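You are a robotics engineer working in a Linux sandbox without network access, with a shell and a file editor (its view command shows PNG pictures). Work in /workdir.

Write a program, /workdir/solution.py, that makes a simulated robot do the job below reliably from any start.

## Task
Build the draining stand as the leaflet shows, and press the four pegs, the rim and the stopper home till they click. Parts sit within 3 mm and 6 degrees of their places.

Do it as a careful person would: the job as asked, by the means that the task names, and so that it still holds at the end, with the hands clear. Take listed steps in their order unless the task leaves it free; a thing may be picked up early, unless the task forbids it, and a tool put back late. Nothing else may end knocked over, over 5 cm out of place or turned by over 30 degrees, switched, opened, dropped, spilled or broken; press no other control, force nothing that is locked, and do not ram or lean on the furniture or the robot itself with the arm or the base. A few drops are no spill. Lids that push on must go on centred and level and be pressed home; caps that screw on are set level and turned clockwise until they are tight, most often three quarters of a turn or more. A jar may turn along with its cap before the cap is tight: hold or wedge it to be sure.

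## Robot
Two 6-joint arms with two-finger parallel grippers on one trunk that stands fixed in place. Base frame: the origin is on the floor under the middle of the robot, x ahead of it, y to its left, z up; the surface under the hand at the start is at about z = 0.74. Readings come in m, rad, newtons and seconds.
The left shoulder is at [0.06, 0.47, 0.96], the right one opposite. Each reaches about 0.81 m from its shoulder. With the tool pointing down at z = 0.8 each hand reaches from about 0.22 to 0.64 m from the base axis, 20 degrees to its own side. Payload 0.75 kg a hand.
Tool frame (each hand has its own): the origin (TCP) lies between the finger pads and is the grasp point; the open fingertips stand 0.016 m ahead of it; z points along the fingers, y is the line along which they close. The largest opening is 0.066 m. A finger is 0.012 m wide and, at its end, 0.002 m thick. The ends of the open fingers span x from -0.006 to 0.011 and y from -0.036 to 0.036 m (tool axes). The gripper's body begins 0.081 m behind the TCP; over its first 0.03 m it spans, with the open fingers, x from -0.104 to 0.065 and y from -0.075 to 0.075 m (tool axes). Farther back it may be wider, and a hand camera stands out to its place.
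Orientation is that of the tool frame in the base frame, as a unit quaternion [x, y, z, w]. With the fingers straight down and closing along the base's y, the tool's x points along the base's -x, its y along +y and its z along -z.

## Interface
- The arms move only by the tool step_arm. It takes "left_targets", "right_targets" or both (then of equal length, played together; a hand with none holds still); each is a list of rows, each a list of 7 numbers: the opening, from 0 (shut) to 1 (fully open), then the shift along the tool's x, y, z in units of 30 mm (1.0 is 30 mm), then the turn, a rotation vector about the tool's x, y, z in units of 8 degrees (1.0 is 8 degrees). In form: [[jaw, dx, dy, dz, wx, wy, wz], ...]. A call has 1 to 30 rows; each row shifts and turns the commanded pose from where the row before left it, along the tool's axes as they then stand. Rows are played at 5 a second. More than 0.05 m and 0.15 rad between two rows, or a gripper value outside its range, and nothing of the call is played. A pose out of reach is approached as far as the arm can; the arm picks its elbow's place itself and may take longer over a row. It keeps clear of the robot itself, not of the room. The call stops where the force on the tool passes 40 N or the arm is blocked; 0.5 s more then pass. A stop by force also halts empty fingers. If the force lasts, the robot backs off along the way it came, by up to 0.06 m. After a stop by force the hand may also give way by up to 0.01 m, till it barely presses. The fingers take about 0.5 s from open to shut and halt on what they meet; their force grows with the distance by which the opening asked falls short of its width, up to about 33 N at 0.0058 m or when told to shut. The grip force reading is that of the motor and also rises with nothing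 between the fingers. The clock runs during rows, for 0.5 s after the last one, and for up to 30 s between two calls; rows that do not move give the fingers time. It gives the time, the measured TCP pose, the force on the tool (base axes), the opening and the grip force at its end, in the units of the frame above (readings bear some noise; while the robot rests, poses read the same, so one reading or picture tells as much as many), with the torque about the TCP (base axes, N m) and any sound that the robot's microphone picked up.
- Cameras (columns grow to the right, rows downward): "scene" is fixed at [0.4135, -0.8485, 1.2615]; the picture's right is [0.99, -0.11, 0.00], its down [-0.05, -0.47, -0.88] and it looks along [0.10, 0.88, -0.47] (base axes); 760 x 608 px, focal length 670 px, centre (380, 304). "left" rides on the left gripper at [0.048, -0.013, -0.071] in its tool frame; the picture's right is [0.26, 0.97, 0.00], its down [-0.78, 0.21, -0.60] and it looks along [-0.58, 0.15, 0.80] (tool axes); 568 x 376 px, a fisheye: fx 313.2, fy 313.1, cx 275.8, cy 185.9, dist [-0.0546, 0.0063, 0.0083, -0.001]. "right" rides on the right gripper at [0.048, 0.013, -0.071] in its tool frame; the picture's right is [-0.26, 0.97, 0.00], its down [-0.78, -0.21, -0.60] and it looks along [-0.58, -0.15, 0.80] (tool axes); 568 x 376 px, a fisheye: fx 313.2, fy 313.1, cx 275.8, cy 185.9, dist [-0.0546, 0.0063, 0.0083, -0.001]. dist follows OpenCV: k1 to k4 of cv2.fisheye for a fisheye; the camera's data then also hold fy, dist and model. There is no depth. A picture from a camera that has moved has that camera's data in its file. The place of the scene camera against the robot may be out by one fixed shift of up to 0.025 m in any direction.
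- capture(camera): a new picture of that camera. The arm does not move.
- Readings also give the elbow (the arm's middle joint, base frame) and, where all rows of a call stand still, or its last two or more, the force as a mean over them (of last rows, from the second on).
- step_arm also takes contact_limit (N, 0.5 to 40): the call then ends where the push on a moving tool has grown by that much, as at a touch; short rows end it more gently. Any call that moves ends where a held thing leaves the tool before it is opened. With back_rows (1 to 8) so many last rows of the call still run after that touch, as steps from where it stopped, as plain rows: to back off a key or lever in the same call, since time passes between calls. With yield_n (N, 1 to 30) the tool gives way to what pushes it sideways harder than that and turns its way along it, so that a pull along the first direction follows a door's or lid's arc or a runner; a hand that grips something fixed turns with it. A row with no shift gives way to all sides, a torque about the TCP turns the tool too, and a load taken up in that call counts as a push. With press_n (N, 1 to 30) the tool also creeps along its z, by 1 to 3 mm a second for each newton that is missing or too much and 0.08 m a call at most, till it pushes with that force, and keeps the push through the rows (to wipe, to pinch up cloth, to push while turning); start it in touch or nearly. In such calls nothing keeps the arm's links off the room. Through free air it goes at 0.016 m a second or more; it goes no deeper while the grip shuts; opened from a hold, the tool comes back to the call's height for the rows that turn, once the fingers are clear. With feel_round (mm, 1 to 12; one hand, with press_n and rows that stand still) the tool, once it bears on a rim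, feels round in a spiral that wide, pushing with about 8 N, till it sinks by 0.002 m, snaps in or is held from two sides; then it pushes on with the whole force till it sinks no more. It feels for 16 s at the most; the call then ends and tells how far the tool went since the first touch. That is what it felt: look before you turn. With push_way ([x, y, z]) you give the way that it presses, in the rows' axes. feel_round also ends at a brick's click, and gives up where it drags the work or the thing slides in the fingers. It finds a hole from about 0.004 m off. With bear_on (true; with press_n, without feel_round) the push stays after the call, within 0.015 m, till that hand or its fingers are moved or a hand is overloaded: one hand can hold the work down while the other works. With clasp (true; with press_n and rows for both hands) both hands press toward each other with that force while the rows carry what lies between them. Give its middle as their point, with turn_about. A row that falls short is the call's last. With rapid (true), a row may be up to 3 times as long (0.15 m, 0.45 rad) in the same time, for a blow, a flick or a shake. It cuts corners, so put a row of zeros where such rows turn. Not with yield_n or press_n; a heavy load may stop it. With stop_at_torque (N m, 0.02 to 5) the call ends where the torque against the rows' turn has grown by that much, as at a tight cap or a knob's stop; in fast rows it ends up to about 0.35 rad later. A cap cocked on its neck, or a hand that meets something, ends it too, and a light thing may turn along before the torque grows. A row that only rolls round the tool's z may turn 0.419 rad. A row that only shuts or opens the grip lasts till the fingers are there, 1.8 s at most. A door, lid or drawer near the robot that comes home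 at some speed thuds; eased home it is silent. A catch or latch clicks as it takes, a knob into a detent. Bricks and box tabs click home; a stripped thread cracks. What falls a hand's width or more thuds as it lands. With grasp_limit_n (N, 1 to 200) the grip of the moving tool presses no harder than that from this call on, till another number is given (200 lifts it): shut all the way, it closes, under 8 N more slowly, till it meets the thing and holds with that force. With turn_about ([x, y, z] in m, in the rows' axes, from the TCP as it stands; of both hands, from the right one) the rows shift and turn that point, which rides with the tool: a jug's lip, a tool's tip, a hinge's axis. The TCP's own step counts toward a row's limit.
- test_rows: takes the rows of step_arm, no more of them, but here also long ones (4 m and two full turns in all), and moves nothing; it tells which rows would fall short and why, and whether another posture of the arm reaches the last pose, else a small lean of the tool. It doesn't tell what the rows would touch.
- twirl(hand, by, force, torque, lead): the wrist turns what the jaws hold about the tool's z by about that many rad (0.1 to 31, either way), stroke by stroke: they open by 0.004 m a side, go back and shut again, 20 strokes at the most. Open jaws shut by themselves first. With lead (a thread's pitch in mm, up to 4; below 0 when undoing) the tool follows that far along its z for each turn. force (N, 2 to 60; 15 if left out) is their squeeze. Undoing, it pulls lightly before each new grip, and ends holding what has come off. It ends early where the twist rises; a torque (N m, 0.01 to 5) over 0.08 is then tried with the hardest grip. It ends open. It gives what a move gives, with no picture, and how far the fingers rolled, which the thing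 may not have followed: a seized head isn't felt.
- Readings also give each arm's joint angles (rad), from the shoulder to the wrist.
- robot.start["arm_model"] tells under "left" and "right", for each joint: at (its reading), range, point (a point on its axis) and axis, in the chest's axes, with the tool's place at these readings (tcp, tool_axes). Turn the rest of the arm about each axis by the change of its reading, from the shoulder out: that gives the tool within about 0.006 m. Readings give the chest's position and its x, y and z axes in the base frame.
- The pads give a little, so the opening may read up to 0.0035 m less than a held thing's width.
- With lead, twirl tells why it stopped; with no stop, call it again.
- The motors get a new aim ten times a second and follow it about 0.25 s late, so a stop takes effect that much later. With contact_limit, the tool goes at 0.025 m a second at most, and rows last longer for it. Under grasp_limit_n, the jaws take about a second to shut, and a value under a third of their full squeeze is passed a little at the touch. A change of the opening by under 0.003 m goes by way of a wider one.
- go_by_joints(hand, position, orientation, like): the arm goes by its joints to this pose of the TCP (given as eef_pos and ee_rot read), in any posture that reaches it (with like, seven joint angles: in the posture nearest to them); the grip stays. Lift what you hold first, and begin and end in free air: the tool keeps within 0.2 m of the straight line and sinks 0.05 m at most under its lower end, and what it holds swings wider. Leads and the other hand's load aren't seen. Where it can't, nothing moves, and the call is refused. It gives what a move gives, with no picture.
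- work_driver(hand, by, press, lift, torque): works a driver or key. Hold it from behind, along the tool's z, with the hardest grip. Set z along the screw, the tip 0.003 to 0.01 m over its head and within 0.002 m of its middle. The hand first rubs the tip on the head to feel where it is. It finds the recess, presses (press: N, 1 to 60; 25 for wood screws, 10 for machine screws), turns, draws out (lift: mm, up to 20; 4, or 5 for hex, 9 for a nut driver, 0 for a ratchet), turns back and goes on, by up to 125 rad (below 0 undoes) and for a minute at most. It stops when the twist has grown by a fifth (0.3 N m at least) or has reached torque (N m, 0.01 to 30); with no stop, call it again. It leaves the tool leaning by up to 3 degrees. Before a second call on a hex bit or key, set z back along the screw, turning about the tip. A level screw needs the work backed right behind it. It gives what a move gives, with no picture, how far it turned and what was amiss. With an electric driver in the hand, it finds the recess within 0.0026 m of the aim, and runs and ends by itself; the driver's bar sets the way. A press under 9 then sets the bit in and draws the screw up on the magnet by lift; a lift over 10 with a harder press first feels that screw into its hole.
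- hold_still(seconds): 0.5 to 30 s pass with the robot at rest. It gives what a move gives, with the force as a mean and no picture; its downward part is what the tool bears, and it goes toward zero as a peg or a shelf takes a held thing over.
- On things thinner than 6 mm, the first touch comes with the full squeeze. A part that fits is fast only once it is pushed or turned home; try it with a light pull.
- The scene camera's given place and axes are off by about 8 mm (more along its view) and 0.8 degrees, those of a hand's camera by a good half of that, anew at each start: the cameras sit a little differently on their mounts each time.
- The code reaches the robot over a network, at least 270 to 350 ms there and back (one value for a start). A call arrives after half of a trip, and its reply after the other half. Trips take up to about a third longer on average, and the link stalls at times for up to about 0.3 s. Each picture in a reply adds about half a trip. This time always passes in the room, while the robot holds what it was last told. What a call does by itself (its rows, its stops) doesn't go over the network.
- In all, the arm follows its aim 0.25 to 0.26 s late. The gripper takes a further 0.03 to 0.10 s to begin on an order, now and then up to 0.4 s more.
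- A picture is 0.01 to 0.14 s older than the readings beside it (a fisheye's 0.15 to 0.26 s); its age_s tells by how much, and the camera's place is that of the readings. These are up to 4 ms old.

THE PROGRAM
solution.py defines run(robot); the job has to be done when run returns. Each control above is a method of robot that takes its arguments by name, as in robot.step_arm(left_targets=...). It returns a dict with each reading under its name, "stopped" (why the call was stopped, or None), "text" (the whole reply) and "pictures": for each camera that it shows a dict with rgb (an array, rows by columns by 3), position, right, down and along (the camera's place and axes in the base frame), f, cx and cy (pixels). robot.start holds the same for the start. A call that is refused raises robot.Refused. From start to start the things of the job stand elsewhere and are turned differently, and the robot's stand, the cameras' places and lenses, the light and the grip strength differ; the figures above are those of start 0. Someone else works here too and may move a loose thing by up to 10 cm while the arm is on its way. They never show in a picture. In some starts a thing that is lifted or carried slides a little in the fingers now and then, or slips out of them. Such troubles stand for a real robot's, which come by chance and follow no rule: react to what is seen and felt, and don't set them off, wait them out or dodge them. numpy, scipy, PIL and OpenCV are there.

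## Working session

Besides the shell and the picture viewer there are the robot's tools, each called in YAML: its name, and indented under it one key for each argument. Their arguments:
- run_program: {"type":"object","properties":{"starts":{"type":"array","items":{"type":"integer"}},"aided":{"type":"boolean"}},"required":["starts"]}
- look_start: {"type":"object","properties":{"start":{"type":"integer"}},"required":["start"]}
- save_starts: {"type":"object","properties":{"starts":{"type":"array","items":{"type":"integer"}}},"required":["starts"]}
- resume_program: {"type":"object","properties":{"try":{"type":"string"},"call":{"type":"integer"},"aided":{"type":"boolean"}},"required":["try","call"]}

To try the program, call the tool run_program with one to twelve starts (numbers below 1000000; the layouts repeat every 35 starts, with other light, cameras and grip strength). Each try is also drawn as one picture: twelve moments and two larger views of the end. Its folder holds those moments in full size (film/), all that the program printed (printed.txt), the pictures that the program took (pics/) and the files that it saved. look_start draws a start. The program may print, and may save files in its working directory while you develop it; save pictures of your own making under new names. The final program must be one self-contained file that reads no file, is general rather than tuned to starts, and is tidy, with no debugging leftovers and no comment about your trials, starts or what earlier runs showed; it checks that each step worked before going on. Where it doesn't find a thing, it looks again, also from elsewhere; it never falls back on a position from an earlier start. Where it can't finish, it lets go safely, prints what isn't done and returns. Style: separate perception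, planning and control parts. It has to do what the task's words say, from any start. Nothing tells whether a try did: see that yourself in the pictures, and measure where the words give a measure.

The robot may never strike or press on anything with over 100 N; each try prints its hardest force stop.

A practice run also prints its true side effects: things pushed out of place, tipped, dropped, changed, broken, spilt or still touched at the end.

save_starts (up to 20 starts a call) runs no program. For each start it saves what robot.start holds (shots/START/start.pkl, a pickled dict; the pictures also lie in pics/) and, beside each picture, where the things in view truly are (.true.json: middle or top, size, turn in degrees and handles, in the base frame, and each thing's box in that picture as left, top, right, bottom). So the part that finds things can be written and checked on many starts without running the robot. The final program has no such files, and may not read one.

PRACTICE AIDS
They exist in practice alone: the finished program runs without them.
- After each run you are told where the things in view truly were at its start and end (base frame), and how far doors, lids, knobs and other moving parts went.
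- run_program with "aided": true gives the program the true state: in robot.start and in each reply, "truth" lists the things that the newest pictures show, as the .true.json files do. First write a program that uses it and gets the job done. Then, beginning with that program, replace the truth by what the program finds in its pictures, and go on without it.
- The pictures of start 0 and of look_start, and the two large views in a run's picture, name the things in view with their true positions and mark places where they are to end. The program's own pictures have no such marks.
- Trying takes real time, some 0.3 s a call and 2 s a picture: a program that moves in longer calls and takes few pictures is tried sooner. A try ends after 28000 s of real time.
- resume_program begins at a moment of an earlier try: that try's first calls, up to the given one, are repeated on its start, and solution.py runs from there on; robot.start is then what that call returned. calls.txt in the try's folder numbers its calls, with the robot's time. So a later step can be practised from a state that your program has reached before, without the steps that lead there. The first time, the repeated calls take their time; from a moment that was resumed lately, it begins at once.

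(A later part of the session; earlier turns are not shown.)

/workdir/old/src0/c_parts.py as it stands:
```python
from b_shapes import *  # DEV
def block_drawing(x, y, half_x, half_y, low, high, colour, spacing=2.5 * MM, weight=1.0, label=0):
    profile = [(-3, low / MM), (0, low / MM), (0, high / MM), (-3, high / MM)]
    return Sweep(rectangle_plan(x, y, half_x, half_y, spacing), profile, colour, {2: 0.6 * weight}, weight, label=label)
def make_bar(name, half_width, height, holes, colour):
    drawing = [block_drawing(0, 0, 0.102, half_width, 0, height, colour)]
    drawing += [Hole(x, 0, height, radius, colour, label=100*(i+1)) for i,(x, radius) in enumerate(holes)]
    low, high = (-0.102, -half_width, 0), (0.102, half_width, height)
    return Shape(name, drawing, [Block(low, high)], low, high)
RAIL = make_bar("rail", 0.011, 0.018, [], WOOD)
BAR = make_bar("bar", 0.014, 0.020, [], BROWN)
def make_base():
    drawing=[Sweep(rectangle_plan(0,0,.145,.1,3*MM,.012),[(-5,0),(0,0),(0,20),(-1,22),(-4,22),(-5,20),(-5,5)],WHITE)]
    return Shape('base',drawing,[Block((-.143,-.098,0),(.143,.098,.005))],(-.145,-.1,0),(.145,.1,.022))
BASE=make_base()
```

```bash
cd /workdir; cat src/c_parts.py src/d_camera.py
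```

```text
from b_shapes import *  # DEV
# ======================================================================================
# The kit and the gripper, in millimetres.
# ======================================================================================


def slab(half_x, half_y, low, high, colour, spacing=3.1, x=0, y=0, outline=(OUTLINE, 1.0), crease=0.6):
    profile = [(-3, low), (0, low), (0, high), (-3, high)]
    return Sweep(rectangle(half_x, half_y, spacing, 0, x, y), profile, colour, {2: crease} if crease else None, outline)


def mat_shape(half_x=158.8, half_y=398.0, thickness=12.0):
    return Shape([slab(half_x, half_y, -thickness, 0, BLUE, 6.3, crease=0)], [Block(half_x, half_y, -thickness, 0)])


def hoop_holder_shape(half_x=50.0, half_y=105.0, wall=30.0, height=22.0):
    middles = (wall / 2 - half_x, half_x - wall / 2)
    return Shape([slab(wall / 2, half_y, 0, height, WOOD, 3.3, x) for x in middles],
                 [Block(wall / 2, half_y, 0, height, x) for x in middles] + [Block(half_x, half_y, 0, 4)])


def peg_holder_shape(half_x=25.0, half_y=95.0, height=22.0):
    return Shape([slab(half_x, half_y, 0, height, WOOD, 3.3)], [Block(half_x, half_y, 0, height)])


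def base_shape(half_x=145.0, half_y=100.0, corner=13.0, wall=17.0, undercut=3.1, floor=6.5,
               row_x=-33.9, rail_y=36.7, bar_y=-62.0, stud=3.7, stud_top=19.6,
               cup_x=103.9, cup_y=44.8, cup=32.6, cup_bore=28.6, cup_top=19.4,
               spout_x=103.8, spout_y=-54.7, spout_bore=4.0, spout_top=19.3):
    studs = [(row_x + end, y) for end in (-92, 92) for y in (rail_y - 35, rail_y + 35, bar_y)] + [(cup_x, cup_y)]
    side = [(-5, 0), (-undercut, 0), (0, wall - 2), (-1, wall), (-4, wall)]
    drawing = [Sweep(rectangle(half_x, half_y, 3.1, corner), side, WHITE),
               Sweep(circle(60, cup_x, cup_y), [(cup, floor), (cup, cup_top), (cup_bore, cup_top), (cup_bore, floor)],
                     WHITE, {1: 0.4, 2: 0.4}, None),
               Holes([(spout_x, spout_y, spout_top)], EZ, spout_bore, WHITE, count=24)]
    drawing += [Sweep(circle(10, x, y), [(stud, floor), (stud, stud_top), (0, stud_top)], WHITE, {1: 0.3}, None) for x, y in studs]
    solids = [Block(half_x - 4, half_y - 4, 0, floor), Tube(cup_bore, cup, 0, cup_top, cup_x, cup_y),
              Tube(0, 7, 0, spout_top - 1, spout_x, spout_y)]
    solids += [Block(2, half_y - 5, 3, wall - 0.5, side * (half_x - 2.5)) for side in (1, -1)]
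    solids += [Block(half_x - 5, 2, 3, wall - 0.5, 0, side * (half_y - 2.5)) for side in (1, -1)]
    return Shape(drawing, solids + [Tube(0, 4, 0, stud_top, x, y) for x, y in studs])


def drilled_shape(half_y, height, holes, hole, end_hole, sunk, colour):
    mouths = Holes([(x, 0, height - sunk) for x in (*holes, -92, 92)], EZ, [hole] * len(holes) + [end_hole] * 2, colour)
    return Shape([slab(102, half_y, 0, height, colour, 2.6), mouths], [Block(102, half_y, 0, height)])


RAIL_HOLES = (-70, -42, -14, 14, 42, 70)
BAR_HOLES = (-66, -22, 22, 66)


def rail_shape(half_y=11.0, height=18.0, hole=4.36, end_hole=4.33, sunk=1.0):
    return drilled_shape(half_y, height, RAIL_HOLES, hole, end_hole, sunk, WOOD)


def bar_shape(half_y=14.0, height=20.0, hole=6.32, end_hole=4.35, sunk=0.7):
    return drilled_shape(half_y, height, BAR_HOLES, hole, end_hole, sunk, BROWN)


def hoop_shape(half=35.0, wire=4.0, top=90.0):
    spring = top - wire - half
    leg, angle = np.linspace(3, spring, 20), np.linspace(0, np.pi, 42)[1:-1]
    line = np.vstack([np.c_[0 * leg - half, 0 * leg, leg], np.c_[-half * np.cos(angle), 0 * angle, spring + half * np.sin(angle)],
                      np.c_[0 * leg + half, 0 * leg, leg[::-1]]])
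    feet = [Sweep(circle(10, x), [(0, 0), (wire - 1, 0), (wire, 1)], GREEN) for x in (-half, half)]
    return Shape([Wire(line, wire, GREEN)] + feet, [Beads(line, wire)])


def peg_shape(shaft=6.0, cap=6.9, cap_low=85.0, cap_high=96.5, tip=3.9, length=100.0, point=4.5):
    return Shape([Sweep(circle(16), [(0, 0), (point, 0), (shaft, 2), (shaft, cap_low)], WOOD),
                  Sweep(circle(20), [(shaft, cap_low), (cap, cap_low), (cap, cap_high), (tip, length), (0, length)], GREEN)],
                 [Tube(0, shaft, 0, length - 2), Tube(0, cap, cap_low, cap_high), Tube(0, tip, 0, length)])


def grid_shape(radius=24.5, ring=20.0, hub=8.8, bore=4.5, height=7.8):
    return Shape([Sweep(circle(56), [(ring, 0), (radius, 0), (radius, height), (ring, height)], GREEN, {2: 0.5}),
                  Sweep(circle(40), [(radius, height), (ring, height), (ring, 0)], GREEN, {1: 0.6}, None),
                  Sweep(circle(20), [(hub, 0), (hub, height), (bore, height), (bore, 0)], GREEN, {1: 0.5, 2: 1.0}, None)],
                 [Tube(0, radius, 0, height - 0.5)])


def sleeve_shape(radius=28.5, bore=25.5, height=85.0, first_row=20.5, row_pitch=11.0, spot=2.0):
    bearings = [(k + row / 2) * 2 * np.pi / 18 for row in range(5) for k in range(18)]
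    axes = np.c_[np.cos(bearings), np.sin(bearings), np.zeros(90)]
    centres = radius * axes + np.outer(np.repeat(first_row + row_pitch * np.arange(5), 18), EZ)
    wall = [(bore, 1), (bore, 0), (radius, 0), (radius, height), (bore, height), (bore, height - 1)]
    return Shape([Sweep(circle(64), wall, STEEL, {1: 0.5, 2: 0.5, 3: 1.0, 4: 1.0}, (SEAM, 0.25)),
                  Holes(centres, axes, spot, STEEL, SPOT, 0.7, 4)], [Tube(bore, radius, 0, height)])


def rim_shape(flange=28.8, spigot=25.0, bore=22.0, shoulder=7.3, height=15.4):
    profile = [(bore, 1), (bore, 0), (spigot, 0), (spigot, shoulder), (flange, shoulder), (flange, height), (bore, height), (bore, 1)]
    return Shape([Sweep(circle(56), profile, GREEN, {5: 0.6}, (OUTLINE, 1.0)),
                  Sweep(circle(48), [(flange, height), (bore, height), (bore, 0)], GREEN, {1: 0.7}, None)],
                 [Tube(bore, spigot, 0, height), Tube(bore, flange, shoulder, height)])


def stopper_shape(radius=12.0, top=9.6, height=20.0, shoulder=17.6, bore=7.3):
    return Shape([Sweep(circle(36), [(bore, 0), (radius, 0), (radius, shoulder), (top, height), (0, height)], BLACK),
                  Holes([(0, 0, 0)], -EZ, bore, BLACK, weight=0.7)], [Tube(0, radius, 0, shoulder), Tube(0, top, 0, height)])


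@dataclass
class Hold:
    """A place to grip a thing: a point on it, the width there along its y, and how far past it the fingertips go."""
    point: tuple
    width: float
    depth: float
    cost: float = 0.0
    facing: float = 0.0                 # turns that y about the thing's z


@dataclass(eq=False)
class Kind:
    """A kind of thing. folds: how often it looks the same in a turn about z (0: round)."""
    name: str
    shape: Shape
    colour: int
    folds: int
    rests: tuple = (np.eye(3),)         # how it may lie on a level surface
    holds: tuple = ()
    entry: float = 0.0                  # mm from where it first meets its seat to where it is home
    clicks: bool = False
    feet: tuple = ((0, 0, 0),)          # the points that have to meet the seat
    drop: float = 0.0                   # mm above its seat at which the fingers have no more room and let go

    @property
    def round(self):
        return self.folds in (0, 18)


UPRIGHT, ON_SIDE, UPTURNED = np.eye(3), turn(EX * np.pi / 2), turn(EX * np.pi)


def holds_along(width, z):
    return tuple(Hold((x, 0, z), width, 5, abs(x) / 25) for x in (0, -14, 14, -28, 28, -42, 42))


HOOP_HOLDS = (Hold((0, 0, 86), 8, 7), *(Hold((x, 0, 50), 8, depth, 1.0, np.pi / 2) for x in (-35, 35) for depth in (2.5, -0.5)))

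MAT = Kind("mat", mat_shape(), BLUE, 2)
HOOP_HOLDER = Kind("hoop holder", hoop_holder_shape(), WOOD, 2)
PEG_HOLDER = Kind("peg holder", peg_holder_shape(), WOOD, 2)
BASE = Kind("base", base_shape(), WHITE, 1)
RAIL = Kind("rail", rail_shape(), WOOD, 2, holds=holds_along(22, 10), entry=14, feet=((-92, 0, 0), (92, 0, 0)))
BAR = Kind("peg bar", bar_shape(), BROWN, 2, holds=holds_along(28, 11), entry=14, feet=RAIL.feet)
HOOP = Kind("hoop", hoop_shape(), GREEN, 2, (ON_SIDE,), HOOP_HOLDS, 17.5, feet=((-35, 0, 0), (35, 0, 0)))
PEG = Kind("peg", peg_shape(), WOOD, 0, (ON_SIDE,), (Hold((0, 0, 91), 13.8, 4), Hold((0, 0, 74), 12, 4, 0.2), Hold((0, 0, 74), 12, 0.5, 0.6)), 20, True)
GRID = Kind("grid", grid_shape(), GREEN, 0, holds=(Hold((0, 0, 4.8), 49, 2.5), Hold((0, 0, 7.3), 49, 2.5, 0.3)), entry=14, drop=11.5)
SLEEVE = Kind("sleeve", sleeve_shape(), STEEL, 18, (UPRIGHT, ON_SIDE), (Hold((0, 0, 72), 57, 6), Hold((0, 0, 52), 57, 6, 0.3)), 14)
RIM = Kind("rim", rim_shape(), GREEN, 0, (UPRIGHT, UPTURNED), (Hold((0, 0, 12), 57.6, 3),), 7.5, True)
STOPPER = Kind("stopper", stopper_shape(), BLACK, 0, (UPRIGHT, ON_SIDE, UPTURNED), (Hold((0, 0, 12), 24, 4),), 14, True)

WALL_HOLDS = [Hold((x, y, 12.5), 4, 3.5, facing=facing) for x, y, facing in
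              ((0, -97.5, 0), (0, 97.5, 0), (-143, 0, np.pi / 2), (143, 0, np.pi / 2))]

# The room that the leaflet on its easel may take up, in the mat's frame.
EASEL = Shape([], [Block(150, 215, -12, 70, 365), Block(130, 215, -12, 290, 385)])

# How the kit is laid out: roughly where the mat lies, the base and the holders on the mat, the hoops and pegs in their holders.
MAT_PLACE = pose((0.48, 0.05, 0.752))
BASE_PLACE = flat_pose(0.0457, 0, 0, -np.pi / 2)
HOOP_HOLDER_PLACE, PEG_HOLDER_PLACE = pose((0.0707, 0.2798, 0)), pose((0.1057, -0.2797, 0))
HOOP_SLOTS = [pose((0, (36 * k - 90) * MM, 4 * MM)) for k in range(6)]
PEG_SLOTS = [pose((0, (67.5 - 45 * k) * MM, 4 * MM)) for k in range(4)]

# Where the parts belong, in the frame of the base.
FLOOR, ROW_X, RAIL_Y, BAR_Y, CUP, SPOUT = 6.8, -34.1, 36.8, -61.8, (103.9, 44.8), (103.8, -54.7)


def seat(x, y, z, yaw=0.0):
    return flat_pose(x * MM, y * MM, z * MM, yaw)


RAIL_SEATS = [seat(ROW_X, RAIL_Y + side, FLOOR) for side in (35, -35)]
HOOP_SEATS = [seat(ROW_X + x, RAIL_Y, FLOOR + 0.7, np.pi / 2) for x in RAIL_HOLES[::-1]]
GRID_SEAT = SLEEVE_SEAT = seat(*CUP, FLOOR)
RIM_SEAT = seat(*CUP, FLOOR + 77.5)
STOPPER_SEAT = seat(*SPOUT, FLOOR)
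BAR_SEAT = seat(ROW_X, BAR_Y, FLOOR)
PEG_SEATS = [seat(ROW_X + x, BAR_Y, FLOOR) for x in BAR_HOLES]

TABLE_TOP = 0.74
MAT_TOP = TABLE_TOP + 0.012

OPENING = 0.066
FINGER_END = 15.6 * MM
PINCH = np.array([4, 0, 11]) * MM       # the middle of the fingertips' pads in the tool's frame


def corners(half_x, half_y, low, high, x=0, y=0):
    return np.array(list(itertools.product((x - half_x, x + half_x), (y - half_y, y + half_y), (low, high))), float)


def finger_hulls(gap):
    """Both fingers as the corners of convex pieces, in the tool's frame."""
    middle = [(x, y, -35) for x in (-19.2, 19.1) for y in (5, 24)]
    wedge = [(x, y, 15.6) for x in (-1, 8.9) for y in (0, 2)] + middle
    angle = np.arange(12) * np.pi / 6
    bulge = [(x, y, z) for x, z in (*zip(15 + 13.5 * np.cos(angle), -51.5 + 13.5 * np.sin(angle)), (23.1, -44)) for y in (7, 26.2)]
    root = middle + [(x, y, -85) for x in (-30, 20) for y in (7, 26.2)]
    return [(np.array(piece) * MM + (0, gap / 2, 0)) * (1, side, 1) for piece in (wedge, bulge, root) for side in (1, -1)]


def body_hulls(side):
    """The slide, the hand's camera, the housing opposite and the motor; side is 1 for the left hand."""
    return [corners(*box) * MM for box in ((24, 72, -111, -81), (15, 14, -98, -64, 50, -13 * side),
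                                           (29, 24, -140, -83, -75), (32, 32, -200, -111))]


class FingerEdges:
    """The outlines of the open fingers as their own camera sees them."""

    def edges(self, eye):
        lines = (((8.87, 2.1, 15.6), (19.1, 24, -35), 14, (0, 1, 1)), ((8.87, 0.07, 15.6), (-1, 0.07, 15.6), 5, (0, -1, 1)),
                 ((-1, 0.07, 15.6), (-19, 5, -35), 14, (0, -1, 0)))
        pieces = []
        for (a, b, count, outward), side in itertools.product(lines, (1, -1)):
            mirror, way = np.array([1, side, 1]), np.subtract(b, a)
            points = (a + np.linspace(0.1, 0.85, count)[:, None] * way) * MM + (0, OPENING / 2, 0)
            pieces.append(Edges.of(points * mirror, unit(way) * mirror, -unit(outward) * mirror, BLACK, OUTLINE))
        return pieces


FINGERS = Shape([FingerEdges()], [Block(1, 1, -200, -199)])
from c_parts import *  # DEV
# ======================================================================================
# Perception, part 1: pictures, colours and edges.
# ======================================================================================


class Picture:
    """One picture of a hand's fisheye camera, with its colour maps and the place of the camera."""

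    def __init__(self, data, cast=(0, 0)):
        self.data = data
        self.rgb = np.asarray(data["rgb"])
        self.focal = np.array([data["f"], data.get("fy", data["f"])])
        self.centre = np.array([data["cx"], data["cy"]]) - 0.5
        self.dist = np.array(data["dist"])
        axes = np.array([data["right"], data["down"], data["along"]]).T
        self.told = pose(data["position"], Rotation.from_matrix(axes).as_matrix())
        self.pose = self.told
        self.height, self.width = self.rgb.shape[:2]
        self.smooth = cv2.GaussianBlur(self.rgb.astype(np.float32), (0, 0), 0.7)
        self.blocked = np.zeros((self.height, self.width), np.uint8)
        self.colours = self.classify(cast)

    def tints(self):
        """By how much each pixel is more red and more blue than it is green."""
        logs = np.log(cv2.GaussianBlur(self.smooth, (0, 0), 0.8) + 6)
        return logs[..., ::2] - logs[..., 1:2]

    def classify(self, cast):
        """How well each pixel fits each colour, from 0 to 1, given the camera's colour cast."""
        red, blue = np.moveaxis(self.tints() - np.float32(cast), -1, 0)
        warm = red - blue
        bright = np.maximum(np.maximum(self.smooth[..., 0], self.smooth[..., 1]), self.smooth[..., 2])
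        return {
            GREEN: ramp(-np.maximum(red, blue), 0.14, 0.32),
            WOOD: ramp(warm, 0.13, 0.29) * ramp(red, -0.10, 0.0) * ramp(red, 0.40, 0.26),
            BROWN: ramp(red, 0.17, 0.28) * ramp(red, 0.7, 0.55),
            WHITE: ramp(np.abs(warm), 0.38, 0.24) * ramp(np.abs(red + blue), 0.45, 0.3) * ramp(bright, 70, 120),
            BLACK: ramp(bright, 72, 44) * ramp(np.abs(warm), 0.42, 0.24) * ramp(red + blue, -0.5, -0.3),
            BLUE: ramp(-warm, 0.16, 0.30) * ramp(-warm, 0.78, 0.64),
            STEEL: ramp(warm, 0.42, 0.28) * ramp(red + blue, -0.45, -0.3),
        }

    @cached_property
    def spots(self):
        """The middles of small dark spots that lie in groups on a grey or bluish ground."""
        shade = np.log(self.smooth[..., 2] + 12)
        lines = (np.ones((1, 11)), np.ones((11, 1)), np.eye(9), np.eye(9)[::-1])
        dips = [cv2.morphologyEx(shade, cv2.MORPH_CLOSE, line.astype(np.uint8)) - shade for line in lines]
        least, most = (cv2.GaussianBlur(pick(dips, axis=0), (0, 0), 0.8) for pick in (np.min, np.max))
        ground = cv2.blur(self.colours[STEEL], (11, 11))
        peaks = (least > 0.06) & (least > 0.35 * most) & (least >= cv2.dilate(least, np.ones((5, 5))))
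        rows, columns = np.nonzero(peaks & (ground > 0.9) & (self.blocked == 0))
        spots = np.c_[columns, rows].astype(float)
        if len(spots) < 6:
            return spots[:0]
        groups = spots[np.argsort(np.linalg.norm(spots[:, None] - spots, axis=2), axis=1)[:, :6]]
        long, wide = np.linalg.svd(groups - groups.mean(axis=1, keepdims=True), compute_uv=False).T
        return spots[(wide > 0.3 * long) & (long < 70)]

    def pixels(self, points):
        """Where points, given in the camera's frame, show."""
        off = np.maximum(np.hypot(points[:, 0], points[:, 1]), 1e-12)
        angle = np.arctan2(off, points[:, 2])
        return points[:, :2] * (self.bend(angle) / off)[:, None] * self.focal + self.centre

    def bend(self, angle):
        square = np.minimum(angle, 1.4) ** 2
        k = self.dist
        return angle * (1 + square * (k[0] + square * (k[1] + square * (k[2] + square * k[3]))))

    def project(self, points):
        return self.pixels(carry(inverse(self.pose), np.atleast_2d(points)))

    def sights(self, pixels):
        """The lines of sight of pixels, in the base frame."""
        flat = (np.atleast_2d(pixels) - self.centre) / self.focal
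        off = np.maximum(np.linalg.norm(flat, axis=1), 1e-9)
        table = np.linspace(0, 1.4, 400)
        angle = np.interp(off, self.bend(table), table)
        return np.c_[flat * (np.sin(angle) / off)[:, None], np.cos(angle)] @ self.pose[:3, :3].T

    def on_level(self, pixels, z):
        """Where the lines of sight of pixels meet the level plane at height z."""
        ways = self.sights(pixels)
        return self.pose[:3, 3] + ways * ((z - self.pose[2, 3]) / np.minimum(ways[:, 2], -1e-3))[:, None]

    def block_out(self, hulls):
        """Marks the pixels behind convex pieces, given by their corners, and those outside the lens's circle."""
        mask = np.zeros_like(self.blocked)
        between = np.linspace(0, 1, 8, endpoint=False)[None, :, None]
        for hull in hulls:
            points = carry(inverse(self.pose), hull)
            if points[:, 2].max() > 0.005:
                points[:, 2] = np.maximum(points[:, 2], 0.002)
                order = cv2.convexHull((points[:, :2] / points[:, 2:]).astype(np.float32), returnPoints=False)[:, 0]
                ways = unit(points[order])
                line = (ways[:, None] * (1 - between) + np.roll(ways, -1, axis=0)[:, None] * between).reshape(-1, 3)
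                cv2.fillPoly(mask, [np.rint(self.pixels(line)).astype(np.int32)], 1)
        rows, columns = np.ogrid[:self.height, :self.width]
        mask[np.hypot(columns - self.centre[0], rows - self.centre[1]) > 1.0 * self.focal[0]] = 1
        self.blocked = cv2.dilate(mask, cv2.getStructuringElement(cv2.MORPH_ELLIPSE, (11, 11)))

    def open_at(self, pixels, border=4):
        """Which pixels lie in the picture and not behind the robot."""
        column, row = np.rint(np.clip(pixels, -1, 1e4)).astype(int).T
        inside = (column >= border) & (column < self.width - border) & (row >= border) & (row < self.height - border)
        inside[inside] = self.blocked[row[inside], column[inside]] == 0
        return inside

    def find_edges(self, pixels, normals, edges, reach):
        """Along each normal, the offset (px) of the best edge of the right kind, and its strength."""
        stride = 0.5 if reach <= 6 else 1.0
        side, half = int(2.5 / stride), int(1 / stride)
        offsets = np.arange(-int(reach / stride) - side - 1, int(reach / stride) + side + 2) * stride
        places = pixels[:, None] + offsets[None, :, None] * normals[:, None]
        along = normals[:, None, ::-1] * (1, -1) * np.where(edges.kind == SPOT, 0.3, 1.0)[:, None, None]
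        rgb = sum(sample(self.smooth, places + k * along) for k in (-1, 0, 1)) / 3
        own = np.zeros(places.shape[:2], np.float32)
        for colour in np.unique(edges.colour):
            own[edges.colour == colour] = sample(self.colours[colour], places[edges.colour == colour])

        def at(values, shift):
            return values[:, side + shift:len(offsets) - side + shift]

        fall = at(rgb, -half) - at(rgb, half)
        level = 25 + 0.5 * (at(rgb, -half) + at(rgb, half)).max(axis=2)
        by_colour = ((edges.kind == OUTLINE) & (edges.colour != WHITE) & (edges.colour != BLACK))[:, None]
        dark = ((edges.kind == OUTLINE) & (edges.colour == BLACK))[:, None]
        steep = np.where(by_colour | (edges.kind == SEAM)[:, None], np.linalg.norm(fall, axis=2),
                         np.maximum(fall.mean(axis=2) * np.where(dark, -1.7, 1.7), 0))
        parting = np.maximum(ramp(at(own, -side) - at(own, side), 0.1, 0.6), 0.4 * ramp(steep / level, 0.2, 0.4))
        gate = at(own, -side) * np.where(by_colour, parting, 1)
        peak = (steep[:, 1:-1] >= steep[:, :-2]) & (steep[:, 1:-1] > steep[:, 2:])
        contrast = (steep / level)[:, 1:-1]
        strength = peak * gate[:, 1:-1] * ramp(contrast, 0.04, 0.18)
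        centres = offsets[side + 1:-side - 1]
        best = np.argmax(strength * (0.4 + np.minimum(contrast, 0.8)) / (1 + (centres / reach) ** 2), axis=1)
        rows = np.arange(len(pixels))
        a, b, c = (steep[rows, best + k] for k in range(3))
        found = centres[best] + stride * 0.5 * (a - c) / np.minimum(a - 2 * b + c, -1e-6) * peak[rows, best]
        return found, strength[rows, best] * self.open_at(pixels + found[:, None] * normals, 2)


def sample(image, pixels):
    """The values of an image at a table of pixels."""
    return cv2.remap(image, pixels.astype(np.float32), None, cv2.INTER_LINEAR, borderMode=cv2.BORDER_REPLICATE)
```

```bash
cd /workdir; cat src/e_fitting.py src/f_kinematics.py
```

```text
from d_camera import *  # DEV
# ======================================================================================
# Perception, part 2: laying a shape over a picture until its edges fit.
# ======================================================================================

EDGE_NOISE = 0.7            # px, of one edge sample
OUTLINE_BIAS = 0.25         # px by which blur may swell or shrink a whole outline


def shown_edges(picture, shape, place, others):
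    """The edges of a thing that a picture should show, and their share of all that face the camera."""
    eye = picture.pose[:3, 3]
    edges = shape.edges(carry(inverse(place), eye))
    points = carry(place, edges.point)
    keep = picture.open_at(picture.project(points))
    drawn_in = points + 3 * MM * unit(eye - points)
    for other, other_place in others:
        if keep.any():
            back = inverse(other_place)
            margin = -1 * MM if other is MAT.shape else 0.7 * MM
            keep[keep] = ~other.hides(carry(back, eye), carry(back, drawn_in[keep]), margin)
    return edges[keep], edges.weight[keep].sum() / max(edges.weight.sum(), 1e-9)


class Overlay:
    """Edges as they show in a picture, and how they move there with a step of their thing."""

    def __init__(self, picture, edges, place):
        self.edges = edges
        points = carry(place, edges.point)
        self.pixels = picture.project(points)
        shift = np.stack([(picture.project(points + 1e-5 * axis) - self.pixels) / 1e-5 for axis in np.eye(3)], axis=2)
        self.motion = np.concatenate([shift, np.cross((points - place[:3, 3])[:, None], shift)], axis=2)
        normals = unit(np.einsum("nij,nj->ni", shift, edges.tangent @ place[:3, :3].T))[:, ::-1] * (1, -1)
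        inward = np.einsum("nij,nj->ni", shift, edges.inward @ place[:3, :3].T)
        self.normals = np.where((np.sum(normals * inward, axis=1) > 0)[:, None], -normals, normals)
        self.slope = np.einsum("ni,nij->nj", self.normals, self.motion)

    def doubt(self, covariance):
        """By how many pixels the edges may be off."""
        return float(np.sqrt(np.mean(np.sum(self.slope @ covariance * self.slope, axis=1))))


@dataclass
class Fit:
    """Where a thing fits a picture best, what that tells about its pose, and how well it fits."""
    pose: np.ndarray
    information: np.ndarray
    pull: np.ndarray            # the gradient that the edges still have against the prior
    agreement: float            # the share of the shown edges that were found in their places
    share: float                # the share of the thing's edges that show
    found: float                # the number of edge samples that were found in their places
    surprise: float             # the distance from the prior, in standard deviations
    overlay: Overlay  # DEV
    hits: np.ndarray  # DEV


def merit(fit):
    return fit.found * fit.agreement if fit else 0.0


class Blobs:
    """A picture's colour maps, blurred to several scales, for finding a thing from far off."""

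    def __init__(self, picture, maps=None):
        self.picture, self.maps, self.blurred = picture, dict(maps or {}), {}

    def map(self, colour, scale):
        picture = self.picture
        if colour not in self.maps:
            self.maps[colour] = spot_map(picture, picture.spots) if colour == STEEL else picture.colours[colour]
        if (colour, scale) not in self.blurred:
            known = (picture.blocked == 0).astype(np.float32)
            size = (2 * int(scale * 1.2) + 1,) * 2
            total, count = (cv2.blur(cv2.blur(m, size), size) for m in (self.maps[colour] * known, known))
            self.blurred[colour, scale] = total / np.maximum(count, 0.05)
        return self.blurred[colour, scale]

    def scores(self, overlay, steps, scale):
        """How well the outlines fit the colours after each of many steps."""
        edges = overlay.edges
        pixels = overlay.pixels + (steps @ overlay.motion.reshape(-1, 6).T).reshape(len(steps), -1, 2)
        usable = self.picture.open_at(pixels.reshape(-1, 2)).reshape(pixels.shape[:2])
        response = np.zeros(pixels.shape[:2])
        for colour in np.unique(edges.colour):
            mine = edges.colour == colour
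            image, across = self.map(colour, scale), overlay.normals[mine] * (scale + 1.5)
            if colour == STEEL:
                response[:, mine] = sample(image, pixels[:, mine])
            else:
                response[:, mine] = sample(image, pixels[:, mine] - across) - sample(image, pixels[:, mine] + across)
        return np.mean(response * usable, axis=1)


def spot_map(picture, spots):
    image = np.zeros((picture.height, picture.width), np.float32)
    for spot in spots.astype(int):
        cv2.circle(image, tuple(map(int, spot)), 3, 1.0, -1)
    return image


def coarse_overlay(picture, shape, place, others):
    edges, _ = shown_edges(picture, shape, place, others)
    edges = edges[(edges.kind == OUTLINE) | (edges.kind == SPOT)]
    return Overlay(picture, edges[::len(edges) // 130 + 1], place) if len(edges) >= 8 else None


def search(blobs, shape, place, covariance, others):
    """The pose within the prior at which a thing's outline fits the colours best, by annealed sampling."""
    random = np.random.default_rng(0)
    stiffness, spread, best = np.linalg.inv(covariance), covariance, place
    for _ in range(7):
        overlay = coarse_overlay(blobs.picture, shape, best, others)
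        if overlay is None:
            break
        doubt = overlay.doubt(spread)
        scale = 8 if doubt > 14 else 4 if doubt > 6 else 2 if doubt > 2.5 else 1
        steps = random.standard_normal((500, 6)) @ np.linalg.cholesky(spread).T
        steps[0] = 0
        offsets = steps + difference(best, place)
        scores = blobs.scores(overlay, steps, scale)
        scores -= 0.006 * max(scores.max(), 0.05) * np.sum(offsets @ stiffness * offsets, axis=1)
        elite = steps[np.argsort(-scores)[:30]]
        best = nudged(best, elite[:5].mean(axis=0))
        spread = 0.8 * np.cov(elite.T) + 0.1 * spread
        if doubt < 1.5:
            break
    return best


def refine(picture, shape, start, place, covariance, others, reaches):
    """Pulls a thing from a starting pose onto the nearest edges; place and covariance are its prior."""
    stiffness = np.zeros((7, 7))
    stiffness[:6, :6], stiffness[6, 6] = np.linalg.inv(covariance), OUTLINE_BIAS ** -2
    best = start
    for k, reach in enumerate(reaches):
        if k == 0 or k == len(reaches) - 1 or reaches[k - 1] > 4:
            edges, share = shown_edges(picture, shape, best, others)
            if len(edges) < 8:
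                return None
        overlay = Overlay(picture, edges, best)
        offset, strength = picture.find_edges(overlay.pixels, overlay.normals, edges, reach)
        slope = np.c_[overlay.slope, edges.kind == OUTLINE]
        step, prior = np.zeros(7), np.r_[difference(best, place), 0]
        for width in np.maximum(np.array([1, 0.6, 0.4, 0.3]) * reach, 0.9):
            weight = strength * edges.weight / (1 + ((offset - slope @ step) / width) ** 2) ** 2 / max(EDGE_NOISE, reach / 4) ** 2
            information = slope.T @ (slope * weight[:, None])
            step = np.linalg.solve(information + stiffness, slope.T @ (weight * offset) - stiffness @ prior)
        best = nudged(best, step[:6])
    hits = edges.weight * ramp(strength, 0.1, 0.5) * (np.abs(offset - slope @ step) < 1.1)
    information = information[:6, :6] - np.outer(information[6, :6], information[6, :6]) / (information[6, 6] + stiffness[6, 6])
    moved = difference(best, place)
    pull = stiffness[:6, :6] @ moved
    return Fit(best, information, pull, hits.sum() / edges.weight.sum(), share, hits.sum(), float(np.sqrt(moved @ pull)),
               overlay, hits,  # DEV
               )


def align(picture, shape, place, covariance, others=(), blobs=None):
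    """The best fit of a thing in a picture, given its prior; None if too little of it shows."""
    edges, _ = shown_edges(picture, shape, place, others)
    if len(edges) < 8:
        return None
    doubt = Overlay(picture, edges, place).doubt(covariance)
    if doubt < 1.0:
        return refine(picture, shape, place, place, covariance, others, (3, 2))
    fits = [refine(picture, shape, place, place, covariance, others, (8, 5, 3, 2) if doubt > 2 else (5, 3, 2))]
    if doubt > 3 and (doubt > 6 or fits[0] is None or fits[0].agreement < 0.7):
        start = search(blobs or Blobs(picture), shape, place, covariance, others)
        fits.append(refine(picture, shape, start, place, covariance, others, (3, 3, 2, 2) if shape is SLEEVE.shape else (7, 4, 3, 2)))
    return max(fits, key=merit)
from e_fitting import *  # DEV
# ======================================================================================
# The kinematics of an arm.
# ======================================================================================

MOVING_JOINTS = [0, 1, 3, 4, 5, 6]


def about_z(angle):
    c, s, one, zero = np.cos(angle), np.sin(angle), np.ones_like(angle), np.zeros_like(angle)
    return np.stack([c, -s, zero, s, c, zero, zero, zero, one], axis=-1).reshape(np.shape(angle) + (3, 3))


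def about_y(angle):
    c, s, one, zero = np.cos(angle), np.sin(angle), np.ones_like(angle), np.zeros_like(angle)
    return np.stack([c, zero, s, zero, one, zero, -s, zero, c], axis=-1).reshape(np.shape(angle) + (3, 3))


class Chain:
    """A waist, a shoulder, an elbow and a spherical wrist, measured from the robot's arm model."""

    def __init__(self, model, chest):
        angles, points, axes = (np.array(model[key], float)[MOVING_JOINTS] for key in ("at", "point", "axis"))
        self.limits = np.array(model["range"], float)[MOVING_JOINTS]
        self.sense = np.sign(axes[0, 2])
        self.shoulder = points[1] + chest
        upper = points[2] - points[1]
        self.upper, self.fore, self.hand = norm(upper), norm(points[4] - points[2]), norm(model["tcp"] - points[4])
        self.crook = np.arctan2(upper @ about_z(self.sense * angles[0])[:, 0], upper[2]) - angles[1]

    def links(self, joints):
        """The elbow, the wrist and the tool's pose, for one posture or many."""
        joints = np.moveaxis(joints, -1, 0)
        waist = about_z(self.sense * joints[0])
        forearm = waist @ about_y(joints[1] + joints[2])
        elbow = self.shoulder + self.upper * (waist @ about_y(joints[1] + self.crook))[..., 2]
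        wrist = elbow + self.fore * forearm[..., 2]
        tool = forearm @ about_z(self.sense * joints[3]) @ about_y(joints[4]) @ about_z(self.sense * joints[5])
        return elbow, wrist, pose(wrist + self.hand * tool[..., 2], tool)

    def forward(self, joints):
        return self.links(joints)[2]

    def backward(self, tools):
        """The joints for one pose or many (elbow up, wrist bent down); NaN where they are out of reach."""
        way = tools[..., :3, 3] - self.hand * tools[..., :3, 2] - self.shoulder
        span = np.linalg.norm(way, axis=-1)
        cosine = (span ** 2 - self.upper ** 2 - self.fore ** 2) / (2 * self.upper * self.fore)
        bend = np.arccos(np.where(np.abs(cosine) <= 1, cosine, np.nan))
        waist = np.arctan2(way[..., 1], way[..., 0])
        lift = np.arctan2(np.hypot(way[..., 0], way[..., 1]), way[..., 2]) \
            - np.arctan2(self.fore * np.sin(bend), self.upper + self.fore * np.cos(bend))
        rest = np.swapaxes(about_z(waist) @ about_y(lift + bend), -1, -2) @ tools[..., :3, :3]
        roll = np.arctan2(rest[..., 1, 2], rest[..., 0, 2])
        pitch = np.arccos(np.clip(rest[..., 2, 2], -1, 1))
        spin = np.arctan2(rest[..., 2, 1], -rest[..., 2, 0])
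        return np.stack([self.sense * waist, lift - self.crook, bend + self.crook,
                         self.sense * roll, pitch, self.sense * spin], axis=-1)

    def jacobian(self, joints):
        """The step of the tool for each joint's turn."""
        elbow, wrist, tool = self.links(joints)
        waist = about_z(self.sense * joints[0])
        forearm = waist @ about_y(joints[1] + joints[2])
        axes = np.array([self.sense * EZ, waist[:, 1], waist[:, 1], self.sense * forearm[:, 2],
                         (forearm @ about_z(self.sense * joints[3]))[:, 1], self.sense * tool[:3, 2]])
        points = np.array([self.shoulder, self.shoulder, elbow, wrist, wrist, wrist])
        return np.c_[np.cross(axes, tool[:3, 3] - points), axes].T
```

```bash
cd /workdir; cat src/g_scene.py
```

```text
from f_kinematics import *  # DEV
# ======================================================================================
# Perception, part 3: one Kalman filter over the errors of both arms and the poses of all things.
# ======================================================================================

FIT_NOISE = scatter(0.08 * MM, 0.06 * DEG)      # what no single picture can tell better
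SLACK = np.array([1.2, 1.5, 1.5, 2.0, 2.0, 2.0]) * 1e-3     # rad: joint errors that the arm model misses
SLACK_RANGE = 0.35                              # rad of travel over which they change
USUAL_LOADS = np.array([0, 0.6, 0.7, 0, 0, 0])


def lying_flat(shift, yaw, rise=0.1 * MM, tilt=0.05 * DEG):
    """The covariance of a thing that rests on a level surface."""
    return scatter((shift, shift, rise), (tilt, tilt, yaw))


class Unknown:
    """Six numbers of the belief: a pose, or a value for each joint."""

    def __init__(self, value, span):
        self.value, self.span = value, span

    def nudge(self, step):
        self.value = nudged(self.value, step) if self.value.ndim == 2 else self.value + step


class Belief:
    """The covariance of all unknowns. Rows say how a step depends on the steps of all unknowns."""

    def __init__(self):
        self.unknowns, self.covariance = [], np.zeros((0, 0))

    def add(self, value, covariance):
        size = len(self.covariance)
        self.covariance = np.pad(self.covariance, (0, 6))
        self.unknowns.append(Unknown(value, slice(size, size + 6)))
        self.loosen(self.unknowns[-1], covariance)
        return self.unknowns[-1]

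    def rows(self, *terms):
        rows = np.zeros((6, len(self.covariance)))
        for unknown, matrix in terms:
            rows[:, unknown.span] += matrix
        return rows

    def spread(self, rows):
        return rows @ self.covariance @ rows.T

    def loosen(self, unknown, covariance, keep=1.0):
        """Keeps a share of an unknown's error and adds a new one."""
        self.covariance[unknown.span] *= keep
        self.covariance[:, unknown.span] *= keep
        self.covariance[unknown.span, unknown.span] += covariance

    def rewrite(self, unknown, value, rows):
        """Gives an unknown a new meaning, as a function of the others."""
        across, own = rows @ self.covariance, self.spread(rows)
        self.covariance[unknown.span], self.covariance[:, unknown.span] = across, across.T
        self.covariance[unknown.span, unknown.span] = own
        unknown.value = value

    def learn(self, rows, information, evidence, noise):
        """Takes in a measurement of a step, given as its information matrix and vector."""
        across = self.covariance @ rows.T
        mix = np.linalg.inv(np.eye(6) + information @ (rows @ across + noise))
        change = across @ mix @ evidence
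        self.covariance -= across @ mix @ information @ across.T
        self.covariance = (self.covariance + self.covariance.T) / 2
        for unknown in self.unknowns:
            unknown.nudge(change[unknown.span])


class Arm:
    """Where an arm truly is at given readings: its joints' offsets, its stand and its camera's mount."""

    def __init__(self, name, start, belief):
        self.name, self.belief = name, belief
        self.side = 1 if name == "left" else -1
        self.chain = Chain(start["arm_model"][name], np.array(start["chest position"], float))
        self.lens = Picture(start["pictures"][name])
        self.lens.pose, self.cast = inverse(self.told_tool(start)) @ self.lens.told, np.zeros(2)
        self.lens.block_out(finger_hulls(OPENING))
        self.stand = belief.add(pose(self.chain.shoulder), 0)
        self.offsets, self.sag, self.slack = (belief.add(np.zeros(6), 0) for _ in range(3))
        self.mount = belief.add(self.lens.pose, scatter(4.5 * MM, 0.3 * DEG))
        self.joints, self.gap = self.chain.backward(self.told_tool(start)), OPENING
        self.distrust()

    def distrust(self):
        """Keeps the estimates of the arm's errors but forgets how sure they were."""
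        self.belief.loosen(self.stand, scatter(8 * MM, 0.7 * DEG), keep=0)
        self.belief.loosen(self.offsets, np.diag(np.array([25, 25, 25, 45, 45, 45]) ** 2 * 1e-6), keep=0)
        self.belief.loosen(self.sag, np.diag(np.array([1e-3, 15, 15, 15, 15, 1e-3]) ** 2 * 1e-6), keep=0)
        self.belief.loosen(self.slack, np.diag(SLACK ** 2), keep=0)

    def told_tool(self, reading):
        return pose(reading[self.name + "_eef_pos"], Rotation.from_quat(reading[self.name + "_ee_rot"]).as_matrix())

    def move_to(self, joints):
        keep = np.exp(-norm(joints - self.joints) / SLACK_RANGE)
        self.belief.loosen(self.slack, np.diag(SLACK ** 2) * (1 - keep ** 2), keep)
        self.slack.value = self.slack.value * keep
        self.joints = joints

    def loads(self, joints):
        """How hard gravity turns each joint, between -1 and 1."""
        upper, fore = np.sin(joints[..., 1] + self.chain.crook), np.sin(joints[..., 1] + joints[..., 2])
        roll, pitch, zero = self.chain.sense * joints[..., 3], joints[..., 4], np.zeros_like(upper)
        level = np.cos(joints[..., 1] + joints[..., 2])
        hand = fore * np.cos(pitch) + level * np.sin(pitch) * np.cos(roll)
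        return np.stack([zero, 0.55 * upper + 0.35 * fore + 0.1 * hand, 0.75 * fore + 0.25 * hand,
                         -fore * np.sin(pitch) * np.sin(roll), fore * np.cos(pitch) * np.cos(roll) + level * np.sin(pitch), zero], axis=-1)

    def errors(self, joints):
        return self.offsets.value + self.slack.value + self.sag.value * (self.loads(joints) - USUAL_LOADS)

    def footing(self):
        return self.stand.value @ pose(-self.chain.shoulder)

    def links(self, joints):
        """The true elbow, wrist and tool's pose at given readings."""
        elbow, wrist, tool = self.chain.links(joints + self.errors(joints))
        footing = self.footing()
        return carry(footing, elbow), carry(footing, wrist), footing @ tool

    def tool(self, joints=None):
        return self.links(self.joints if joints is None else joints)[2]

    def camera(self):
        return self.tool() @ self.mount.value

    def solve(self, tools):
        """The readings at which the tool truly is at one pose or many; NaN where it cannot get there."""
        true = self.chain.backward(inverse(self.footing()) @ tools)
        return true - self.errors(true - self.errors(true))

    def tool_rows(self, point):
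        """How the tool's step about a point depends on the arm's unknowns."""
        joints = self.joints + self.errors(self.joints)
        turning = lever(self.tool()[:3, 3], point) @ in_axes(self.stand.value[:3, :3]) @ self.chain.jacobian(joints)
        return self.belief.rows((self.stand, lever(self.stand.value[:3, 3], point)), (self.offsets, turning),
                                (self.slack, turning), (self.sag, turning * (self.loads(self.joints) - USUAL_LOADS)))

    def riding_rows(self, unknown, point):
        """The same for a frame that rides on the tool."""
        tool = self.tool()
        own = lever(carry(tool, unknown.value[:3, 3]), point) @ in_axes(tool[:3, :3])
        return self.tool_rows(point) + self.belief.rows((unknown, own))

    def hulls(self):
        """The gripper and the forearm as convex pieces in the base frame."""
        elbow, wrist, tool = self.links(self.joints)
        cube = corners(30, 30, -30, 30) * MM
        return [carry(tool, hull) for hull in finger_hulls(self.gap) + body_hulls(self.side)] \
            + [np.vstack([cube + wrist, cube + elbow])]


class Thing:
    """A thing of the job. Its unknown is its pose in the base frame or, while it is held, in the tool's."""

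    def __init__(self, kind, belief):
        self.kind, self.shape, self.belief = kind, kind.shape, belief
        self.unknown = belief.add(np.eye(4), 0)
        self.found, self.holder, self.rests_on, self.taken_from = False, None, None, np.eye(4)

    @property
    def pose(self):
        return self.holder.tool() @ self.unknown.value if self.holder else self.unknown.value

    @property
    def middle(self):
        return carry(self.pose, self.shape.middle)

    def rows(self, point):
        if self.holder:
            return self.holder.riding_rows(self.unknown, point)
        return self.belief.rows((self.unknown, lever(self.pose[:3, 3], point)))

    def play(self, covariance, pivot=None, place=None):
        """The covariance of the thing's step from that of a motion about a pivot; a round thing has no spin."""
        place = self.pose if place is None else place
        middle = carry(place, self.shape.middle)
        to_middle, unspun = lever(middle if pivot is None else pivot, middle), np.eye(6)
        if self.kind.folds == 0:
            unspun[3:, 3:] -= 0.99 * np.outer(place[:3, 2], place[:3, 2])
        matrix = lever(middle, place[:3, 3]) @ unspun @ to_middle
        return matrix @ covariance @ matrix.T

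    def spin(self, place, angle):
        """The covariance of a turn about its own axis, for a round thing that shows it."""
        axis = np.r_[0, 0, 0, place[:3, 2]] * (self.kind.folds > 2)
        return np.outer(axis, axis) * angle ** 2

    def sliding(self, shift, angle):
        """The covariance of a held thing's step as it slides and turns between the pads."""
        tool = self.holder.tool()
        axes = in_axes(tool[:3, :3])
        return self.play(axes @ scatter(np.array([1, 0.1, 1]) * shift, np.array([0.35, 1, 0.35]) * angle) @ axes.T, carry(tool, PINCH))

    def doubts(self):
        """Ever wider covariances of a step that the thing may have made unseen."""
        if self.holder:
            return [self.sliding(3 * MM, 6 * DEG), self.sliding(8 * MM, 18 * DEG)]
        if self.kind is BASE:
            return [lying_flat(4 * MM, 2 * DEG), lying_flat(15 * MM, 6 * DEG)]
        if self.rests_on:
            return [self.play(scatter(2 * MM, 3 * DEG))]
        return [self.play(lying_flat(4 * MM, 6 * DEG, 1.5 * MM, 2 * DEG)) + self.spin(self.pose, 5 * DEG),
                self.play(lying_flat(12 * MM, 20 * DEG, 3 * MM, 4 * DEG)) + self.spin(self.pose, 7 * DEG)]

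    def expect(self, place, covariance, beside=None):
        """Starts afresh from a pose, which may be known only against another thing."""
        self.found, self.holder, self.rests_on = True, None, None
        self.belief.rewrite(self.unknown, place, beside.rows(place[:3, 3]) if beside else self.belief.rows())
        self.belief.loosen(self.unknown, covariance)

    def attach(self, arm):
        place, tool = self.pose, arm.tool()
        rows = in_axes(tool[:3, :3].T) @ (self.rows(place[:3, 3]) - arm.tool_rows(place[:3, 3]))
        self.belief.rewrite(self.unknown, inverse(tool) @ place, rows)
        self.holder, self.rests_on, self.taken_from = arm, None, place

    def lose(self):
        """Keeps only the place where the thing last was."""
        self.unknown.value = self.pose
        self.found, self.holder, self.rests_on = False, None, None

    def detach(self):
        place = self.pose
        self.belief.rewrite(self.unknown, place, self.rows(place[:3, 3]))
        self.holder = None


@dataclass(eq=False)
class View:
    """A picture with the arm that took it and the readings of both arms at that time."""
    picture: Picture
    arm: Arm
    postures: dict
    fits: dict

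    @cached_property
    def blobs(self):
        return Blobs(self.picture)


class Scene:
    """All that is known about the arms and the things."""

    def __init__(self, start):
        belief = self.belief = Belief()
        self.left, self.right = self.arms = [Arm(name, start, belief) for name in ("left", "right")]
        kinds = [BASE, MAT, HOOP_HOLDER, PEG_HOLDER, BAR, SLEEVE, RIM, GRID, STOPPER] + [RAIL] * 2 + [HOOP] * 6 + [PEG] * 4
        self.things = [Thing(kind, belief) for kind in kinds]
        self.base, self.mat, self.hoop_holder, self.peg_holder, self.bar, self.sleeve, self.rim, self.grid, self.stopper = self.things[:9]
        self.rails, self.hoops, self.pegs = self.things[9:11], self.things[11:17], self.things[17:]
        self.surveyed = False

    def other(self, arm):
        return self.right if arm is self.left else self.left

    def held(self, arm):
        return next((thing for thing in self.things if thing.holder is arm), None)

    def level(self, points):
        """The height of the mat or the table under points."""
        local = np.abs(carry(inverse(self.mat.pose), points))
        on_mat = (local[..., 0] < MAT.shape.high[0]) & (local[..., 1] < MAT.shape.high[1])
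        return np.where(on_mat, MAT_TOP, TABLE_TOP)

    def riders(self, thing):
        """A thing and the parts that sit on it."""
        return [thing] + [part for part in self.known() if part.rests_on is thing]

    def stand(self):
        return self.riders(self.base)

    def shake(self, things, covariance, motion=np.eye(4)):
        """Moves things together, and allows for a further step of the first one that takes the others along."""
        spread = np.zeros((len(self.belief.covariance), 6))
        for thing in things:
            if thing.holder:
                spread[thing.unknown.span] = in_axes(thing.holder.tool()[:3, :3].T)
            else:
                self.belief.rewrite(thing.unknown, motion @ thing.pose, in_axes(motion[:3, :3]) @ thing.rows(thing.pose[:3, 3]))
                spread[thing.unknown.span] = lever(things[0].pose[:3, 3], thing.pose[:3, 3])
        self.belief.covariance += spread @ covariance @ spread.T

    def known(self, *but):
        return [thing for thing in self.things if thing.found and thing not in but]

    def bodies(self, *but):
        return [(thing.shape, thing.pose) for thing in self.known(*but)]

    def view(self, arm, data):
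        return View(Picture(data, arm.cast), arm, {each: (each.joints, each.gap) for each in self.arms}, {})

    def enter(self, view):
        """Puts the arms where they were for a view, and its camera where it is now believed to have been."""
        for arm, (joints, gap) in view.postures.items():
            arm.move_to(joints)
            arm.gap = gap
        view.picture.pose = view.arm.camera()
        view.picture.block_out([hull for arm in self.arms for hull in arm.hulls()[:6 if arm is view.arm else None]])

    def against_camera(self, view, thing):
        point = thing.pose[:3, 3]
        return thing.rows(point) - view.arm.riding_rows(view.arm.mount, point)

    def fit(self, view, thing, doubt=0):
        """How a thing fits a view that has been entered; nothing is learnt from it yet."""
        view.picture.pose = view.arm.camera()
        covariance = self.belief.spread(self.against_camera(view, thing)) + FIT_NOISE + doubt
        return align(view.picture, thing.shape, thing.pose, covariance, self.bodies(thing), view.blobs)

    def accept(self, view, thing, fit):
        evidence = fit.information @ difference(fit.pose, thing.pose) + fit.pull
        self.belief.learn(self.against_camera(view, thing), fit.information, evidence, FIT_NOISE)
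        view.picture.pose = view.arm.camera()

    def observe(self, view, *suspects):
        """Learns from all things that a view shows, the surest first; tells whether one of the suspects has moved."""
        self.enter(view)
        unsure = [rider for thing in suspects for rider in self.riders(thing)]
        moved = [self.track(view, thing, thing.doubts() if thing in suspects else ()) for thing in self.known(*unsure) + unsure]
        hook('observed', self, view)  # DEV
        return any(moved)

    def track(self, view, thing, doubts):
        """Learns from a thing that may have moved by one of ever wider doubts; tells whether it has."""
        best, chosen = self.fit(view, thing), None
        for doubt in doubts:
            if merit(best) < 12 or best.agreement < 0.9:
                fit = self.fit(view, thing, doubt)
                if convincing(fit) and merit(fit) > (1.2 * merit(best) + 2) * (1 if convincing(best) else 0.9):
                    best, chosen = fit, doubt
        if chosen is not None:
            hook('say', f'   MOVED {thing.kind.name} {difference(best.pose, thing.pose) * np.repeat([1e3, 1 / DEG], 3)} agr {best.agreement:.2f}')  # DEV
            self.shake(self.riders(thing), chosen)
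        if convincing(best):
            self.accept(view, thing, best)
        view.fits[thing] = best
        return chosen is not None

    def fit_mount(self, arm, views):
        """Finds the camera's place on the gripper from the outlines of the open fingers."""
        data = dict(views[0].picture.data, rgb=np.median([view.picture.rgb for view in views], axis=0))
        picture = Picture(data)
        picture.colours[BLACK] = ramp(picture.smooth.max(axis=2), 100, 60)
        rows = -self.belief.rows((arm.mount, lever(arm.mount.value[:3, 3], np.zeros(3))))
        for noise in (scatter(1 * MM, 0.3 * DEG), FIT_NOISE):
            picture.pose = arm.mount.value
            fit = refine(picture, FINGERS, np.eye(4), np.eye(4), self.belief.spread(rows) + FIT_NOISE, (), (45, 30, 18, 10, 5, 3, 2))
            self.belief.learn(rows, fit.information, fit.information @ difference(fit.pose, np.eye(4)) + fit.pull, noise)
        return fit.agreement


def convincing(fit):
    return fit is not None and fit.agreement > 0.45 and fit.found > 12 and fit.surprise < 7


def hook(*args):  # DEV
    for f in HOOKS: f(*args)  # DEV
HOOKS = []  # DEV
```

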